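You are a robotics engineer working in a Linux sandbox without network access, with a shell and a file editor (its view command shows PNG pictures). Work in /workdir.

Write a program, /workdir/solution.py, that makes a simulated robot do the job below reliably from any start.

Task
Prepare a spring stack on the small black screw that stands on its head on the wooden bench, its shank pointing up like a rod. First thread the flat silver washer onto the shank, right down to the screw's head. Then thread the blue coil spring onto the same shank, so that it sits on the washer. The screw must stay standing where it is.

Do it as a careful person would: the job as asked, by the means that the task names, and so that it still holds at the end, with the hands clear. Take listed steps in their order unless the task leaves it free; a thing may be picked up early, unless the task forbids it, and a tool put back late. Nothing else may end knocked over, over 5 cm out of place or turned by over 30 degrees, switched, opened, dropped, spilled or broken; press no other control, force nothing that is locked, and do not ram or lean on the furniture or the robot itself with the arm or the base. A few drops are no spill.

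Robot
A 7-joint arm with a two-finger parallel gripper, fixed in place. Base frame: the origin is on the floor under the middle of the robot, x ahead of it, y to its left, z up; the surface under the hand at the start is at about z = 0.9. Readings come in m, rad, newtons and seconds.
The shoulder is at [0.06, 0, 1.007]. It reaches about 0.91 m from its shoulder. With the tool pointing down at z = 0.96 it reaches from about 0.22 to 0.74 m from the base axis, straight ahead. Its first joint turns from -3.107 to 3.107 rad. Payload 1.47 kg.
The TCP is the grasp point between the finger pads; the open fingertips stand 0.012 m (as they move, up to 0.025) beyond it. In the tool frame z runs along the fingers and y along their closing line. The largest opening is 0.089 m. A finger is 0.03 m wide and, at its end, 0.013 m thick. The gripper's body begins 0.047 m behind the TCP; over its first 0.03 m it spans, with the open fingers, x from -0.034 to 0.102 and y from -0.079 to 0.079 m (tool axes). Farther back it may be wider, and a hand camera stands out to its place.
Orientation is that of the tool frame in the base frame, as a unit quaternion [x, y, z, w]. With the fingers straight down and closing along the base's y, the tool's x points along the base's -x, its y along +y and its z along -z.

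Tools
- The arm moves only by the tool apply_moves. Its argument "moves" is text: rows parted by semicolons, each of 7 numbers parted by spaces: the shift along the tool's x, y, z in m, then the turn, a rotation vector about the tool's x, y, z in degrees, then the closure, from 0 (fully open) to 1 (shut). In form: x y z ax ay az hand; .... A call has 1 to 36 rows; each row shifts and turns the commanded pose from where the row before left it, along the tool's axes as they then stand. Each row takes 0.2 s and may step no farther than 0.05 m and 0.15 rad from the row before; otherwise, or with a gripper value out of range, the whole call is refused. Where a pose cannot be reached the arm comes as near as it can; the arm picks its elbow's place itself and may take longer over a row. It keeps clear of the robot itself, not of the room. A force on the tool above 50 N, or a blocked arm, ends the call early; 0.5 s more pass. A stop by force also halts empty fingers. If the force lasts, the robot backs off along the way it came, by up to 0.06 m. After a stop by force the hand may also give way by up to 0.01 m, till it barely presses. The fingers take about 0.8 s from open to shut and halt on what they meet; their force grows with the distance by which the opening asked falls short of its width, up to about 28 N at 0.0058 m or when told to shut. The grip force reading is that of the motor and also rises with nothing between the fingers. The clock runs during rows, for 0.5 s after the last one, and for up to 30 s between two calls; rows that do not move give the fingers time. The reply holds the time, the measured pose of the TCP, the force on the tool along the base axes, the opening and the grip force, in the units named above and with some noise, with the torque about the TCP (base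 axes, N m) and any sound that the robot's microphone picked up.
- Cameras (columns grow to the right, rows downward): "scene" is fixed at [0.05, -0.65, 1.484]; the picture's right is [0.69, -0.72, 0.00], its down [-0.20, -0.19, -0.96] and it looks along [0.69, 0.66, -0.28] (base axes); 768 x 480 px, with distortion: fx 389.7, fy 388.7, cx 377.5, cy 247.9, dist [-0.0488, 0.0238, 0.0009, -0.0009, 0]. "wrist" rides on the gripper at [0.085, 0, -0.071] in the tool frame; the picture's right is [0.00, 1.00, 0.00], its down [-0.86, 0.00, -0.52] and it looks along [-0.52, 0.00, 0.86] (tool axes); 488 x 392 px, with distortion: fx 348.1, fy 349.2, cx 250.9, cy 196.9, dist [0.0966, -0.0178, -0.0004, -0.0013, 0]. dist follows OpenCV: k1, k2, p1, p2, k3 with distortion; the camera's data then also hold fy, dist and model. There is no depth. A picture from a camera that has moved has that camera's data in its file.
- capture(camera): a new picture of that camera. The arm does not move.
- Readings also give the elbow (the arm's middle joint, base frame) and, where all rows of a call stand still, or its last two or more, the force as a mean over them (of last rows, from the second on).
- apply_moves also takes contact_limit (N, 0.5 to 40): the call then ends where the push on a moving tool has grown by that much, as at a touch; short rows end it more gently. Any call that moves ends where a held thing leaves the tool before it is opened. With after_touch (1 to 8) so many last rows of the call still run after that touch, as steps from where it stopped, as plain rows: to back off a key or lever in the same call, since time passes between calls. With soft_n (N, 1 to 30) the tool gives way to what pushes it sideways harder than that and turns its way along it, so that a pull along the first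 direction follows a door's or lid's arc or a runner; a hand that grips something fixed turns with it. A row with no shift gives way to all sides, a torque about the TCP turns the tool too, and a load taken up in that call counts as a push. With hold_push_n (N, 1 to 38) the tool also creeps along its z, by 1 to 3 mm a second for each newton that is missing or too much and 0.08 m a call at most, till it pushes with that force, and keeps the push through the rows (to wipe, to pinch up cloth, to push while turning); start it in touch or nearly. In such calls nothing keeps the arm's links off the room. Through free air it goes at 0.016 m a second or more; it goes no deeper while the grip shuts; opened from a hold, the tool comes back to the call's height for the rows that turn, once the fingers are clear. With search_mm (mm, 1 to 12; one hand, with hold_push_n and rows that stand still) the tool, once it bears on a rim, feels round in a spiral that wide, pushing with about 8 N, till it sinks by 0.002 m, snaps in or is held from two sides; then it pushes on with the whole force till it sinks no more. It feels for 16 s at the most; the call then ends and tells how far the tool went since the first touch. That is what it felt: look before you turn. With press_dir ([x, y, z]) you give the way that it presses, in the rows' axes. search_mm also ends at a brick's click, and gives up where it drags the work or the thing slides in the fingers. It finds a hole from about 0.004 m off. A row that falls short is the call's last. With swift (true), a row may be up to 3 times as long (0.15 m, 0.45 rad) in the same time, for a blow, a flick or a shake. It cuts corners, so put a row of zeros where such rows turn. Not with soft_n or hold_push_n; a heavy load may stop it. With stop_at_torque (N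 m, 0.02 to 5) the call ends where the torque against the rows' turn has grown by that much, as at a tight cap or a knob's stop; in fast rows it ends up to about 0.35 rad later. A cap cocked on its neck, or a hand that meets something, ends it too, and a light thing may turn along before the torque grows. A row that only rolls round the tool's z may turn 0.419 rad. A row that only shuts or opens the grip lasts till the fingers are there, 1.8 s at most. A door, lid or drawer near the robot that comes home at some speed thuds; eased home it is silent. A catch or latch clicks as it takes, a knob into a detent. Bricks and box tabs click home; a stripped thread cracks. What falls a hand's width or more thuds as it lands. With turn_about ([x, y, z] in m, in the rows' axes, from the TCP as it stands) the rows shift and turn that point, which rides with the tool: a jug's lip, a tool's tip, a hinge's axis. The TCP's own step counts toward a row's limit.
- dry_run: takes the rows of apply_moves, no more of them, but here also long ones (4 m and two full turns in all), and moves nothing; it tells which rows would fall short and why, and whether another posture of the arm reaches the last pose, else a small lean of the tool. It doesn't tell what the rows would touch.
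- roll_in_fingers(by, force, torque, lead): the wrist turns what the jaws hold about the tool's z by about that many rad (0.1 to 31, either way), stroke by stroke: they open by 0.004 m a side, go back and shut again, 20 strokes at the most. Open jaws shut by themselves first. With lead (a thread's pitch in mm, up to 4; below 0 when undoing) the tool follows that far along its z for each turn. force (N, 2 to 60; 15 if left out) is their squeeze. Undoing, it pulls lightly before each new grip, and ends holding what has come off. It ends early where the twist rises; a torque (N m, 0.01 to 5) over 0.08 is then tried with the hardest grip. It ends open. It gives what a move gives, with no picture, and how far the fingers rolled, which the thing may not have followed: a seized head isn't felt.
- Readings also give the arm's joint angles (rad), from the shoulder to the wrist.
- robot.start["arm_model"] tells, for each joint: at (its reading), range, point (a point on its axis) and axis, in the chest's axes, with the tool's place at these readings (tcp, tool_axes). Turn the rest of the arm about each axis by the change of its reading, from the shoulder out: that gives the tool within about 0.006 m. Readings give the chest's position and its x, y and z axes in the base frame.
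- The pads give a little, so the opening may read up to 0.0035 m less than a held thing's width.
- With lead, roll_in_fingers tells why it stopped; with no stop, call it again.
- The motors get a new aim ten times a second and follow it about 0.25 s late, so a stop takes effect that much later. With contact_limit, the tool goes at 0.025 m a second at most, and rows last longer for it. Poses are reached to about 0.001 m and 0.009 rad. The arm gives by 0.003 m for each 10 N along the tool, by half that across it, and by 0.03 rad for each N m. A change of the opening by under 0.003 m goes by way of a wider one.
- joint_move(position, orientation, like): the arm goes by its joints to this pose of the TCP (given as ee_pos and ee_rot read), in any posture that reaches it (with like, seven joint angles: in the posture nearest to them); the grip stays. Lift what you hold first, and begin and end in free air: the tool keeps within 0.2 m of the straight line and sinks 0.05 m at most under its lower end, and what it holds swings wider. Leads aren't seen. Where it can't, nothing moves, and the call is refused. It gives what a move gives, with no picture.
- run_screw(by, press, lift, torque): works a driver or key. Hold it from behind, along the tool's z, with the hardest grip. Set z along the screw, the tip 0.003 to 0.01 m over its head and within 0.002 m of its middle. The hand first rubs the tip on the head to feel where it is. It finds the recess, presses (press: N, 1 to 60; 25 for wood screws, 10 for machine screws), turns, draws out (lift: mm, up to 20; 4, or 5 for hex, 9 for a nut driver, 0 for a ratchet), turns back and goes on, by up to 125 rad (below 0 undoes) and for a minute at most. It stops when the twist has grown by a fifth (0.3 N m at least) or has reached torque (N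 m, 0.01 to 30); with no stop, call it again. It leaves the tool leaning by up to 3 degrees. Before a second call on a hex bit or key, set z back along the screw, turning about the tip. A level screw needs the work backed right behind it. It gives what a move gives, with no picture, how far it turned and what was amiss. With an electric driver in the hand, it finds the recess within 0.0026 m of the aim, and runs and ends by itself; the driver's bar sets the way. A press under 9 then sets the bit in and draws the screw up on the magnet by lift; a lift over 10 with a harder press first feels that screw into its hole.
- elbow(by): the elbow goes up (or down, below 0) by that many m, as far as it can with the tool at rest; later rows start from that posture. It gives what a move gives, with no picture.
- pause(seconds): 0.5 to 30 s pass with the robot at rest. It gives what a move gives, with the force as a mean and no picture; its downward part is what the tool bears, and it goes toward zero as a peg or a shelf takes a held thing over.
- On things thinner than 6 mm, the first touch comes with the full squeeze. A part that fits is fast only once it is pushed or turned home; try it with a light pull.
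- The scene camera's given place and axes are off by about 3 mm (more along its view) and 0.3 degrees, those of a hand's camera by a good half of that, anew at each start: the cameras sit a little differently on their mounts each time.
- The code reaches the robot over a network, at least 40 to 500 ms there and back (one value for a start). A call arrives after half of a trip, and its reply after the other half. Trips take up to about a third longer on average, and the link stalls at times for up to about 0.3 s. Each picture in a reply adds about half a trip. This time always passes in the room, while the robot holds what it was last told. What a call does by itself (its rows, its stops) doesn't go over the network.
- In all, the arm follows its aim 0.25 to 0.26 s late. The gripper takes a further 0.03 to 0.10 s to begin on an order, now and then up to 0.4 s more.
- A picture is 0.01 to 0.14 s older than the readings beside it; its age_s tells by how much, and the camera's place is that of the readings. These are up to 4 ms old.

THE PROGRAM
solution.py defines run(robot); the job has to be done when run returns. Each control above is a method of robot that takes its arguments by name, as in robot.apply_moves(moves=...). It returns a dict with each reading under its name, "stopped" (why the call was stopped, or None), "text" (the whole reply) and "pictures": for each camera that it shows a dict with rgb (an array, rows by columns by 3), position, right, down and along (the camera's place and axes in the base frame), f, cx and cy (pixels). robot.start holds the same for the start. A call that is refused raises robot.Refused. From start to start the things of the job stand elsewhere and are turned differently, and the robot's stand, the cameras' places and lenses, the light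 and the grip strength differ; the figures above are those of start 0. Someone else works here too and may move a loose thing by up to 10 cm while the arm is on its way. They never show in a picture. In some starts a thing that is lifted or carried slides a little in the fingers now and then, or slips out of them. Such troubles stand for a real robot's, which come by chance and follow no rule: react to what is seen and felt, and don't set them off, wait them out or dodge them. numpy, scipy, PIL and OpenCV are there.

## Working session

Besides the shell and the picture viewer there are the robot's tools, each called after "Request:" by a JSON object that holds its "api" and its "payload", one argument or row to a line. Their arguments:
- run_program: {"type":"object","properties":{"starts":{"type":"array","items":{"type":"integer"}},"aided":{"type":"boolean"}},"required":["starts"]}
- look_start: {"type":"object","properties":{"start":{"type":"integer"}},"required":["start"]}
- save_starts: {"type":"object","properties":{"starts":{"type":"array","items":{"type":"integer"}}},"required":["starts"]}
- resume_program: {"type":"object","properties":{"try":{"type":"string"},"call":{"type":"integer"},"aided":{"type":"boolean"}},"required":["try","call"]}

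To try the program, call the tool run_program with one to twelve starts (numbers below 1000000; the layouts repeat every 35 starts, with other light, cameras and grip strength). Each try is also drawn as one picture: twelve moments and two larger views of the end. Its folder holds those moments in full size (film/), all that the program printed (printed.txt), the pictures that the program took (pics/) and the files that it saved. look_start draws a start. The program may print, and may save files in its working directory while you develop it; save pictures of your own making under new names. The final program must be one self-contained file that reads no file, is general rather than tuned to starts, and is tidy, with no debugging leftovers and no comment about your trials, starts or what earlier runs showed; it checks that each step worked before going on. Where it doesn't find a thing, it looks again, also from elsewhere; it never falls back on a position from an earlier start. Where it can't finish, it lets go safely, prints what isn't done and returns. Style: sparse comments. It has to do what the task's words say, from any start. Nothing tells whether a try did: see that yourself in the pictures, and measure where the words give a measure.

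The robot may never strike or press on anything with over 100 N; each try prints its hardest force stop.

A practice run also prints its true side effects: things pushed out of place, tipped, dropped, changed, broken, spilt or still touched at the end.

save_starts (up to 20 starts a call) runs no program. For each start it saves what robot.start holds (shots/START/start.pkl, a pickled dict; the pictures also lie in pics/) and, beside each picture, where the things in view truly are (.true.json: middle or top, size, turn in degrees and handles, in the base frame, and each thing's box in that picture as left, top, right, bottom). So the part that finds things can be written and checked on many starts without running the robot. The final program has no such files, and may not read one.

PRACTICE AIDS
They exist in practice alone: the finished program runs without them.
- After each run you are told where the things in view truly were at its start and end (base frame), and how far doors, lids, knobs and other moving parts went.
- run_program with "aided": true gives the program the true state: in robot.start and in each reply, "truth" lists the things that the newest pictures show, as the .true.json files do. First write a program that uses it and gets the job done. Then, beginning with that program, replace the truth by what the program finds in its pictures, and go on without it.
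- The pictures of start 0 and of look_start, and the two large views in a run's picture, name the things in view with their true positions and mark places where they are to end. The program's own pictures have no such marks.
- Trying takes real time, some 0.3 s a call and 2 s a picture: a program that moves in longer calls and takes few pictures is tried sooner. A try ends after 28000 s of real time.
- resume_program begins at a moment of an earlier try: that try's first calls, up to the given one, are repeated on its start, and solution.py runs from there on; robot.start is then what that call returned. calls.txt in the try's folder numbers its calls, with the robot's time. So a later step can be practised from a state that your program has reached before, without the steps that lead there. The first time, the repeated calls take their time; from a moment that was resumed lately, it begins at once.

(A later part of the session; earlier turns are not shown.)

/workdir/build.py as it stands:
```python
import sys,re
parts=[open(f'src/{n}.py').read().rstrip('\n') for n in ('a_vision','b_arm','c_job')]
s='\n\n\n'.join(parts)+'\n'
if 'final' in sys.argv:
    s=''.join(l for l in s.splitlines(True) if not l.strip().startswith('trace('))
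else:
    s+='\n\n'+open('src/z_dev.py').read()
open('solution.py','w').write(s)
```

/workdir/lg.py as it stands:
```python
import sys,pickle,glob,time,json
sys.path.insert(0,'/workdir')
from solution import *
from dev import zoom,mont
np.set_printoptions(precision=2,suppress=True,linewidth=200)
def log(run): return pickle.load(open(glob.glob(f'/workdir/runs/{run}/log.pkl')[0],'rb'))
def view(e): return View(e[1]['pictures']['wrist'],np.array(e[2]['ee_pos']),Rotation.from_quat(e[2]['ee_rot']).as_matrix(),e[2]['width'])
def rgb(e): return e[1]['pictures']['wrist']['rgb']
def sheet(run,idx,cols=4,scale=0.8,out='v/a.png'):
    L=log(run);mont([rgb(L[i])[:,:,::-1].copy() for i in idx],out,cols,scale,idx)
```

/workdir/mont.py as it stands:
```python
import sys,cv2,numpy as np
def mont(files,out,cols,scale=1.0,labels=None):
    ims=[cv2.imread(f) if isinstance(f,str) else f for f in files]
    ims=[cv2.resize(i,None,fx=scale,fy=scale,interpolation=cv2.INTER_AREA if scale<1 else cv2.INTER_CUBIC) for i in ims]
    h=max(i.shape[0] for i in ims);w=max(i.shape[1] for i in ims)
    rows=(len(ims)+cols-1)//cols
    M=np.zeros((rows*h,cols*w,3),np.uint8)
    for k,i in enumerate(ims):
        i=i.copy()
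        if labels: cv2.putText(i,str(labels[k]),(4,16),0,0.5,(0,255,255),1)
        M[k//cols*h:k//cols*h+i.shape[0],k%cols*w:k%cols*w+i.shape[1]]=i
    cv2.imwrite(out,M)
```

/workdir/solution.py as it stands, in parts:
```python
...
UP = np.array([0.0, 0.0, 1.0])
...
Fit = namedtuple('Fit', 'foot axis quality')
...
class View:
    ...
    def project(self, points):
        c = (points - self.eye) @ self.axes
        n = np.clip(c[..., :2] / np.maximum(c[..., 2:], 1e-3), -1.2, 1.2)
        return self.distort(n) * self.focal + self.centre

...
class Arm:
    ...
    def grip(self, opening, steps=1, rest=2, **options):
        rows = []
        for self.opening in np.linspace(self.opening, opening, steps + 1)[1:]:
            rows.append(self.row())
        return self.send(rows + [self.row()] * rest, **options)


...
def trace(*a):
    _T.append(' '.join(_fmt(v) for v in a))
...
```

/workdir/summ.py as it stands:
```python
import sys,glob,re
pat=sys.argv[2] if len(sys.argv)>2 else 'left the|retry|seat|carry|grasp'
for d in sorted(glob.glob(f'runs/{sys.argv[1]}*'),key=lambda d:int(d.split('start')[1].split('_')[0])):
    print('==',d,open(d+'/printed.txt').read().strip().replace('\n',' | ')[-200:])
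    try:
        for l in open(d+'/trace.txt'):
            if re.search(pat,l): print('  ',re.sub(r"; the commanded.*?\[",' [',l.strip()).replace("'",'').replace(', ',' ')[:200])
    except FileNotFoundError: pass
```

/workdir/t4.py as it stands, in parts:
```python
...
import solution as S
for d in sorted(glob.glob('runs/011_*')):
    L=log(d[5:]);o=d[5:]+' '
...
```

```bash
cd /workdir && cat src/x2.py dev.py && python summ.py 011 'STOP|S ref' | head -60; cat runs/011_start2/trace.txt | head -60
```

```text
def run(robot):
    job=Job(robot);arm=job.arm
    job.survey();job.screw=job.locate(SCREW)
    last=None
    for rep in range(3):
        try: last=foot=job.locate(SPRING,last)
        except Unfinished: return
        if not job.pick(SPRING,foot):
            job.release();job.hints[SPRING]=[];continue
        def shot(tag):
            v=job.look(False);t=[t for t in robot.log[-1][1]['truth'] if t['name']=='die spring']
            if t: trace('S',tag,len(robot.log)-1,(np.array(t[0]['centre'])-arm.tcp)@arm.tool,t[0]['tilt'],t[0]['yaw'],arm.width)
        shot('ref');p=arm.aim.copy();yaw=arm.yaw;d=unit((job.screw-foot))*0.05
        tw=twist(p,yaw);y2=yaw+(0.7 if tw<-3 else -0.7)
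        ok=True
        for q,y in ((p+0.012*UP,yaw),(p+0.07*UP,yaw),(p+0.07*UP+d,y2),(p+0.07*UP,yaw),(p+.02*UP,yaw)):
            ok=arm.move(arm.within_reach(q,y,arm.lean),y,step=0.016);shot('m')
            if not ok: break
        if ok: arm.lower(p[2]-.01,.003)
        job.release()
import numpy as np, cv2, pickle, json
from mont import mont
def load(f):
    j=json.load(open(f.replace('.png','.json')))
    p={k:(np.array(v) if isinstance(v,list) else v) for k,v in j.items()}
    p['rgb']=cv2.imread(f)[:,:,::-1].copy(); return p
def proj(p,X):
    X=np.atleast_2d(X)-p['position']; x=X@p['right'];y=X@p['down'];z=X@p['along'];x=x/z;y=y/z
    k1,k2,p1,p2,k3=p['dist'];r2=x*x+y*y;g=1+k1*r2+k2*r2*r2+k3*r2**3
    return np.c_[p['f']*(x*g+2*p1*x*y+p2*(r2+2*x*x))+p['cx'],p['fy']*(y*g+p1*(r2+2*y*y)+2*p2*x*y)+p['cy']]
def circ(c,r,z,n=60):
    a=np.linspace(0,2*np.pi,n,endpoint=False);return np.c_[c[0]+r*np.cos(a),c[1]+r*np.sin(a),np.full(n,z)]
def zoom(rgb,c,h=50,s=5,pts=None,gam=1.0,col=(0,255,0)):
    x0,y0=int(c[0])-h,int(c[1])-h
    im=cv2.copyMakeBorder(rgb,200,200,200,200,0)[y0+200:y0+200+2*h,x0+200:x0+200+2*h,::-1]
    im=((im/255.)**gam*255).astype(np.uint8)
    im=cv2.resize(im,None,fx=s,fy=s,interpolation=cv2.INTER_CUBIC)
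    if pts is not None:
        for q in pts: cv2.circle(im,(int(round((q[0]-x0+.5)*s-.5)),int(round((q[1]-y0+.5)*s-.5))),1,col,-1)
    return im
== runs/011_start2 t 150.9 retries 0
   S ref 7 [0.2 -0.4 15.0] 1 -29.0000 0.0242
   STOP call 30 stopped in row 4: the force on the tool changed by as much as was asked [627.6 298.3 947.5] [-0.5 -0.2 0.7] 0.0242
   S ref 17 [1.0 0.1 14.4] 1 -31.0000 0.0240
   STOP call 58 stopped in row 9: the force on the tool changed by as much as was asked [628.8 299.8 933.5] [-0.5 0.1 0.7] 0.0240
   S ref 27 [-0.6 0.2 15.2] 1 -31.0000 0.0240
   STOP call 87 stopped in row 4: the force on the tool changed by as much as was asked [628.9 299.0 948.7] [0.5 -0.1 0.4] 0.0240
== runs/011_start4 t 112.8 retries 0
   S ref 7 [1.6 0.1 14.0] 0 179.0000 0.0248
   STOP call 29 stopped in row 5: the force on the tool changed by as much as was asked [469.1 40.3 945.7] [0.4 0.6 -0.1] 0.0246
   S ref 17 [-0.4 0.3 15.9] 0 -177.0000 0.0244
   STOP call 55 stopped in row 9: the force on the tool changed by as much as was asked [469.0 40.2 935.0] [-0.5 -0.6 0.7] 0.0244
   S ref 27 [-0.7 0.1 14.4] 0 -177.0000 0.0243
   STOP call 82 stopped in row 9: the force on the tool changed by as much as was asked [469.6 39.5 933.3] [-0.4 0.2 1.3] 0.0243
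== runs/011_start10 t 124.4 retries 0
   S ref 11 [1.3 -0.4 14.8] 0 -126.0000 0.0244
   STOP call 42 stopped in row 9: the force on the tool changed by as much as was asked [520.1 -61.6 933.4] [0.2 -0.1 0.5] 0.0244
   S ref 21 [0.8 0.1 15.9] 0 -125.0000 0.0243
   STOP call 69 stopped in row 8: the force on the tool changed by as much as was asked [520.3 -62.9 935.0] [-0.1 0.6 -0.3] 0.0243
== runs/011_start11 t 100.1 retries 0
== runs/011_start12 t 110.5 retries 0
   S ref 7 [-3.8 -0.4 15.1] 0 -14.0000 0.0243
   STOP call 25 stopped in row 1: the held thing left the tool [708.7 176.8 1004.4] [-0.1 -0.2 0.4] 0.0173
== runs/011_start13 t 133.7 retries 0
   S ref 7 [-0.7 -0.3 14.8] 0 84.0000 0.0248
   STOP call 29 stopped in row 8: the force on the tool changed by as much as was asked [588.7 343.3 934.0] [-1.4 -0.6 1.9] 0.0242
   S ref 17 [0.8 -0.4 14.7] 0 84.0000 0.0247
   STOP call 56 stopped in row 9: the force on the tool changed by as much as was asked [586.4 342.4 933.8] [-0.8 -0.3 -0.1] 0.0247
   S ref 27 [2.5 -0.1 15.4] 0 84.0000 0.0243
   STOP call 83 stopped in row 10: the force on the tool changed by as much as was asked [585.3 343.5 934.5] [-0.8 -0.9 1.1] 0.0243
== runs/011_start15 t 91.4 retries 0
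   S ref 10 [-0.7 -0.2 14.0] 0 104.0000 0.0250
   STOP call 30 stopped in row 4: the held thing left the tool [397.9 103.4 1002.3] [0.0 0.2 0.3] 0.0167
   S ref 17 [-1.9 -0.1 15.0] 0 106.0000 0.0247
   STOP call 48 stopped in row 4: the held thing left the tool [395.0 104.2 1004.5] [-0.5 0.5 0.5] 0.0171
== runs/011_start18 t 124.4 retries 0
   S ref 7 [3.9 0.2 14.6] 0 -38.0000 0.0244
   STOP call 33 stopped in row 10: the force on the tool changed by as much as was asked [689.6 143.3 934.1] [-0.7 -0.5 0.3] 0.0244
   S ref 17 [1.4 0.2 15.4] 1 -37.0000 0.0240
   STOP call 60 stopped in row 9: the force on the tool changed by as much as was asked [691.9 145.9 934.3] [0.0 -0.2 0.0] 0.0240
   S ref 27 [1.7 0.1 14.7] 0 -38.0000 0.0245
   STOP call 87 stopped in row 10: the force on the tool changed by as much as was asked [692.9 143.8 933.8] [-0.1 -0.6 0.2] 0.0245
== runs/011_start19 t 90.5 retries 0
   S ref 7 [0.3 0.0 15.1] 2 145.0000 0.0240
   STOP call 23 stopped in row 1: the held thing left the tool [538.8 92.6 1003.7] [0.5 0.0 -1.6] 0.0168
   S ref 18 [-1.8 0.1 15.4] 2 153.0000 0.0243
   STOP call 57 stopped in row 9: the force on the tool changed by as much as was asked [530.6 152.4 934.1] [-0.2 -0.2 0.1] 0.0243
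== runs/011_start21 t 145.7 retries 0
   S ref 7 [1.7 0.2 15.2] 0 116.0000 0.0247
   STOP call 30 stopped in row 9: the force on the tool changed by as much as was asked [551.8 214.7 934.2] [-0.3 0.5 1.6] 0.0236
   S ref 17 [2.4 -0.2 15.2] 0 118.0000 0.0241
   STOP call 57 stopped in row 3: the force on the tool changed by as much as was asked [551.2 214.5 951.9] [-0.4 0.5 0.7] 0.0241
   S ref 27 [1.9 -0.7 15.0] 1 117.0000 0.0246
   STOP call 83 stopped in row 8: the force on the tool changed by as much as was asked [549.8 213.3 934.1] [-0.1 0.0 0.0] 0.0241
  pic 0 call 2 t 2.2000 [525.4, 70.1, 1219.8]
  pic 1 call 4 t 5.2000 [450.0, 264.8, 1221.5]
  pic 2 call 6 t 8.2000 [374.1, 98.5, 1219.4]
stance 0.3240 -4.7613 -0.7114 0.0000 0.0000
  pic 3 call 9 t 18.6000 [556.9, 216.9, 1039.7] ('washer', [0.566, 0.342, 0.901], 0) ('cap sc', [0.555, 0.217, 0.915], 0) ('die sp', [0.627, 0.298, 0.919], 0)
stance 0.0059 -4.7613 -4.8353 0.0000 0.0000
  pic 4 call 11 t 20.8000 [627.0, 298.9, 1039.8] ('washer', [0.566, 0.342, 0.901], 0) ('cap sc', [0.555, 0.217, 0.915], 0) ('die sp', [0.627, 0.298, 0.919], 0)
stance 0.0097 -5.7332 -5.8546 0.0000 0.0000
stance 0.0000 -5.7332 -5.7332 0 0.0000
  pic 5 call 14 t 25.7000 [624.6, 299.5, 993.9] ('washer', [0.566, 0.342, 0.901], 0) ('cap sc', [0.555, 0.217, 0.915], 0) ('die sp', [0.627, 0.298, 0.919], 0)
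pick spring [626.8, 298.1, 900.0] 0.8630
  pic 6 call 16 t 27.7000 [627.0, 297.3, 973.5] ('washer', [0.566, 0.342, 0.901], 0) ('cap sc', [0.555, 0.217, 0.915], 0) ('die sp', [0.627, 0.298, 0.919], 0)
pick spring [626.8, 298.5, 900.0] 0.9222
grasp [626.8, 298.3, 934.0] 0.0242
  pic 7 call 19 t 33.1000 [626.8, 298.3, 934.0] ('washer', [0.566, 0.342, 0.901], 0) ('cap sc', [0.555, 0.217, 0.915], 0) ('die sp', [0.627, 0.298, 0.919], 1)
S ref 7 [0.2, -0.4, 15.0] 1 -29.0000 0.0242
  pic 8 call 21 t 34.4000 [627.1, 298.2, 945.8] ('washer', [0.566, 0.342, 0.901], 0) ('cap sc', [0.555, 0.217, 0.915], 0) ('die sp', [0.627, 0.298, 0.931], 1)
S m 8 [0.2, -0.0, 14.8] 1 -29.0000 0.0242
  pic 9 call 23 t 36.0000 [627.5, 299.6, 1003.0] ('washer', [0.566, 0.342, 0.901], 0) ('cap sc', [0.555, 0.217, 0.915], 0) ('die sp', [0.627, 0.299, 0.975], 4)
S m 9 [0.8, 0.1, 28.0] 4 -31.0000 0.0242
  pic 10 call 25 t 38.3000 [592.8, 260.9, 1003.3] ('washer', [0.566, 0.342, 0.901], 0) ('cap sc', [0.555, 0.217, 0.915], 0) ('die sp', [0.593, 0.261, 0.976], 4)
S m 10 [-0.1, -0.1, 27.3] 4 9.0000 0.0242
  pic 11 call 27 t 40.6000 [627.4, 298.3, 1003.5] ('washer', [0.566, 0.342, 0.901], 0) ('cap sc', [0.555, 0.217, 0.915], 0) ('die sp', [0.627, 0.298, 0.976], 4)
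S m 11 [0.6, 0.2, 27.5] 4 -31.0000 0.0242
  pic 12 call 29 t 42.3000 [628.0, 299.4, 954.6] ('washer', [0.566, 0.342, 0.901], 0) ('cap sc', [0.555, 0.217, 0.915], 0) ('die sp', [0.628, 0.299, 0.927], 4)
S m 12 [0.5, -0.2, 27.6] 4 -31.0000 0.0242
  STOP call 30 stopped in row 4: the force on the tool changed by as much as was asked; the commanded pos [627.6, 298.3, 947.5] [-0.5, -0.2, 0.7] 0.0242
  pic 13 call 36 t 60.4000 [599.6, 285.0, 1119.9] ('washer', [0.566, 0.342, 0.901], 0) ('cap sc', [0.555, 0.217, 0.915], 0) ('die sp', [0.628, 0.299, 0.919], 0)
stance 0.0039 -0.5500 -0.5985 0.0000 0.0000
  pic 14 call 38 t 62.9000 [625.5, 299.5, 1039.5] ('washer', [0.566, 0.342, 0.901], 0) ('cap sc', [0.555, 0.217, 0.915], 0) ('die sp', [0.628, 0.299, 0.919], 0)
stance 0.0107 -5.7332 -5.8668 0.0000 0.0000
stance 0.0000 -5.7332 -5.7332 0 0.0000
  pic 15 call 42 t 76.0000 [626.7, 297.9, 993.5] ('washer', [0.566, 0.342, 0.901], 0) ('cap sc', [0.555, 0.217, 0.915], 0) ('die sp', [0.628, 0.299, 0.919], 0)
pick spring [627.9, 299.8, 900.0] 0.9452
  pic 16 call 44 t 78.0000 [627.5, 299.7, 973.7] ('washer', [0.566, 0.342, 0.901], 0) ('cap sc', [0.555, 0.217, 0.915], 0) ('die sp', [0.628, 0.299, 0.919], 0)
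pick spring [627.9, 299.7, 900.0] 0.9167
grasp [628.6, 299.8, 933.4] 0.0240
  pic 17 call 47 t 83.5000 [628.6, 299.8, 933.4] ('washer', [0.566, 0.342, 0.901], 0) ('cap sc', [0.555, 0.217, 0.915], 0) ('die sp', [0.628, 0.299, 0.919], 1)
S ref 17 [1.0, 0.1, 14.4] 1 -31.0000 0.0240
  pic 18 call 49 t 84.7000 [628.5, 299.8, 945.7] ('washer', [0.566, 0.342, 0.901], 0) ('cap sc', [0.555, 0.217, 0.915], 0) ('die sp', [0.628, 0.299, 0.931], 1)
S m 18 [1.0, -0.0, 14.7] 1 -31.0000 0.0240
  pic 19 call 51 t 86.5000 [627.9, 300.9, 1003.0] ('washer', [0.566, 0.342, 0.901], 0) ('cap sc', [0.555, 0.217, 0.915], 0) ('die sp', [0.628, 0.3, 0.989], 1)
S m 19 [0.7, -0.6, 14.0] 1 -31.0000 0.0240
  pic 20 call 53 t 88.8000 [594.2, 262.7, 1003.7] ('washer', [0.566, 0.342, 0.901], 0) ('cap sc', [0.555, 0.217, 0.915], 0) ('die sp', [0.594, 0.262, 0.989], 1)
S m 20 [0.6, 0.4, 14.7] 1 8.0000 0.0240
  pic 21 call 55 t 91.0000 [628.0, 300.2, 1004.1] ('washer', [0.566, 0.342, 0.901], 0) ('cap sc', [0.555, 0.217, 0.915], 0) ('die sp', [0.628, 0.3, 0.989], 1)
S m 21 [0.2, -0.1, 15.1] 1 -32.0000 0.0240
  pic 22 call 57 t 92.7000 [628.6, 299.7, 953.0] ('washer', [0.566, 0.342, 0.901], 0) ('cap sc', [0.555, 0.217, 0.915], 0) ('die sp', [0.628, 0.299, 0.938], 1)
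S m 22 [0.9, 0.1, 15.0] 1 -32.0000 0.0240
  STOP call 58 stopped in row 9: the force on the tool changed by as much as was asked; the commanded pos [628.8, 299.8, 933.5] [-0.5, 0.1, 0.7] 0.0240
  pic 23 call 65 t 113.1000 [599.5, 284.2, 1120.8] ('washer', [0.566, 0.342, 0.901], 0) ('cap sc', [0.555, 0.217, 0.915], 0) ('die sp', [0.629, 0.299, 0.919], 0)
stance 0.0040 -0.5500 -0.5999 0.0000 0.0000
  pic 24 call 67 t 115.5000 [627.3, 297.4, 1038.8] ('washer', [0.566, 0.342, 0.901], 0) ('cap sc', [0.555, 0.217, 0.915], 0) ('die sp', [0.629, 0.299, 0.919], 0)
stance 0.0109 -5.7332 -5.8689 0.0000 0.0000
stance 0.0000 -5.7332 -5.7332 0 0.0000
  pic 25 call 71 t 128.6000 [627.8, 298.2, 991.8] ('washer', [0.566, 0.342, 0.901], 0) ('cap sc', [0.555, 0.217, 0.915], 0) ('die sp', [0.629, 0.299, 0.919], 0)
pick spring [628.0, 299.8, 900.0] 0.8986
  pic 26 call 73 t 130.3000 [627.5, 298.8, 972.0] ('washer', [0.566, 0.342, 0.901], 0) ('cap sc', [0.555, 0.217, 0.915], 0) ('die sp', [0.629, 0.299, 0.919], 0)
pick spring [628.2, 299.7, 900.0] 0.9172
grasp [627.9, 298.4, 934.2] 0.0240
```

View /workdir/start0/pics/000_scene.png

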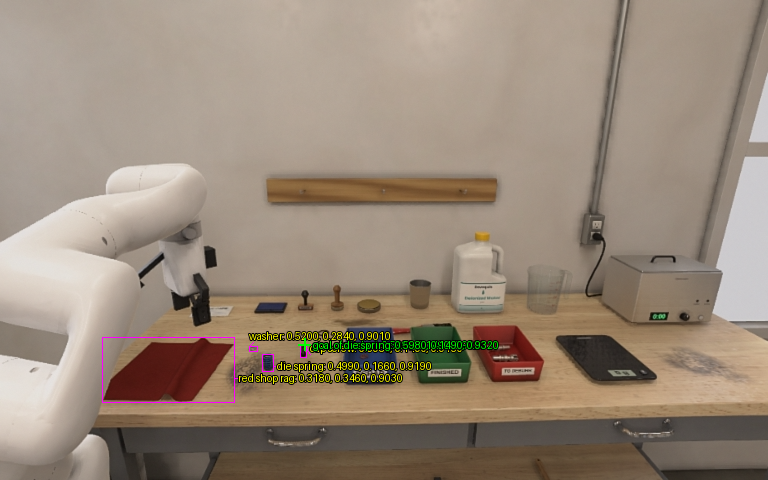

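```bash
cd /workdir && cp src/c_job.py src/c_job_v0.bak && cat > t6.py <<'EOF'
from lg import *
import solution as S
def scores(before, after, grip, spots):
    images=[]
    for v in (before,after):
        s=np.log(v.level+.05);images.append(np.clip(s-cv2.GaussianBlur(s,(0,0),4),-.3,.3))
    out=[]
    for h,x,(a,b) in spots:
        m=before.project(before.tcp+before.tool@(grip.foot+h*grip.axis+[x,0,0]));c,r=np.rint(m).astype(int)
        p=[im[r-a-k:r+a+k,c-b-k:c+b+k] for im,k in zip(images,(0,2))]
        out.append(cv2.matchTemplate(p[1],p[0],cv2.TM_CCOEFF_NORMED).max())
    return out
spots=[(.009,.006,(20,20)),(.022,.006,(20,20)),(.036,.006,(20,20)),(.036,0,(30,24)),(.03,.004,(45,24))]
A=[];B=[];ims=[]
for d in sorted(glob.glob('runs/011_*')):
    L=log(d[5:])
    for l in open(d+'/trace.txt'):
        if l.startswith('S '):
            w=l.replace('[','').replace(']','').replace(',','').split();v=np.array(list(map(float,w[3:])));i=int(w[2])
            if w[1]=='ref':
                ref=view(L[i]);g=Fit(np.array([0,0,.034]),-UP,1);r=v
                if i<12 and len(ims)<8: ims.append(rgb(L[i])[:,:,::-1].copy())
            elif v[-1]>0.02:
                ch=np.abs(v[:4]-r[:4]).max()>1.6
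                (A if ch else B).append(scores(ref,view(L[i]),g,spots))
A=np.array(A);B=np.array(B);print(len(A),len(B))
print('shifted max',np.sort(A,0)[-3:]);print('still min',np.sort(B,0)[:4])
L=log('011_start2');ims=ims[:4]+[rgb(L[i])[:,:,::-1].copy() for i in (7,9)]+[rgb(log('011_start4')[9])[:,:,::-1].copy(),rgb(log('011_start10')[14])[:,:,::-1].copy()]
mont(ims,'v/a.png',4,0.8,list(range(8)))
EOF
python build.py && python t6.py
```

```text
17 77
shifted max [[0.69 0.36 0.43 0.33 0.38]
 [0.7  0.37 0.43 0.33 0.38]
 [0.7  0.39 0.43 0.33 0.39]]
still min [[ 0.4  -0.08  0.34  0.3   0.38]
 [ 0.54  0.47  0.46  0.32  0.64]
 [ 0.56  0.48  0.6   0.74  0.65]
 [ 0.57  0.49  0.79  0.77  0.73]]
```

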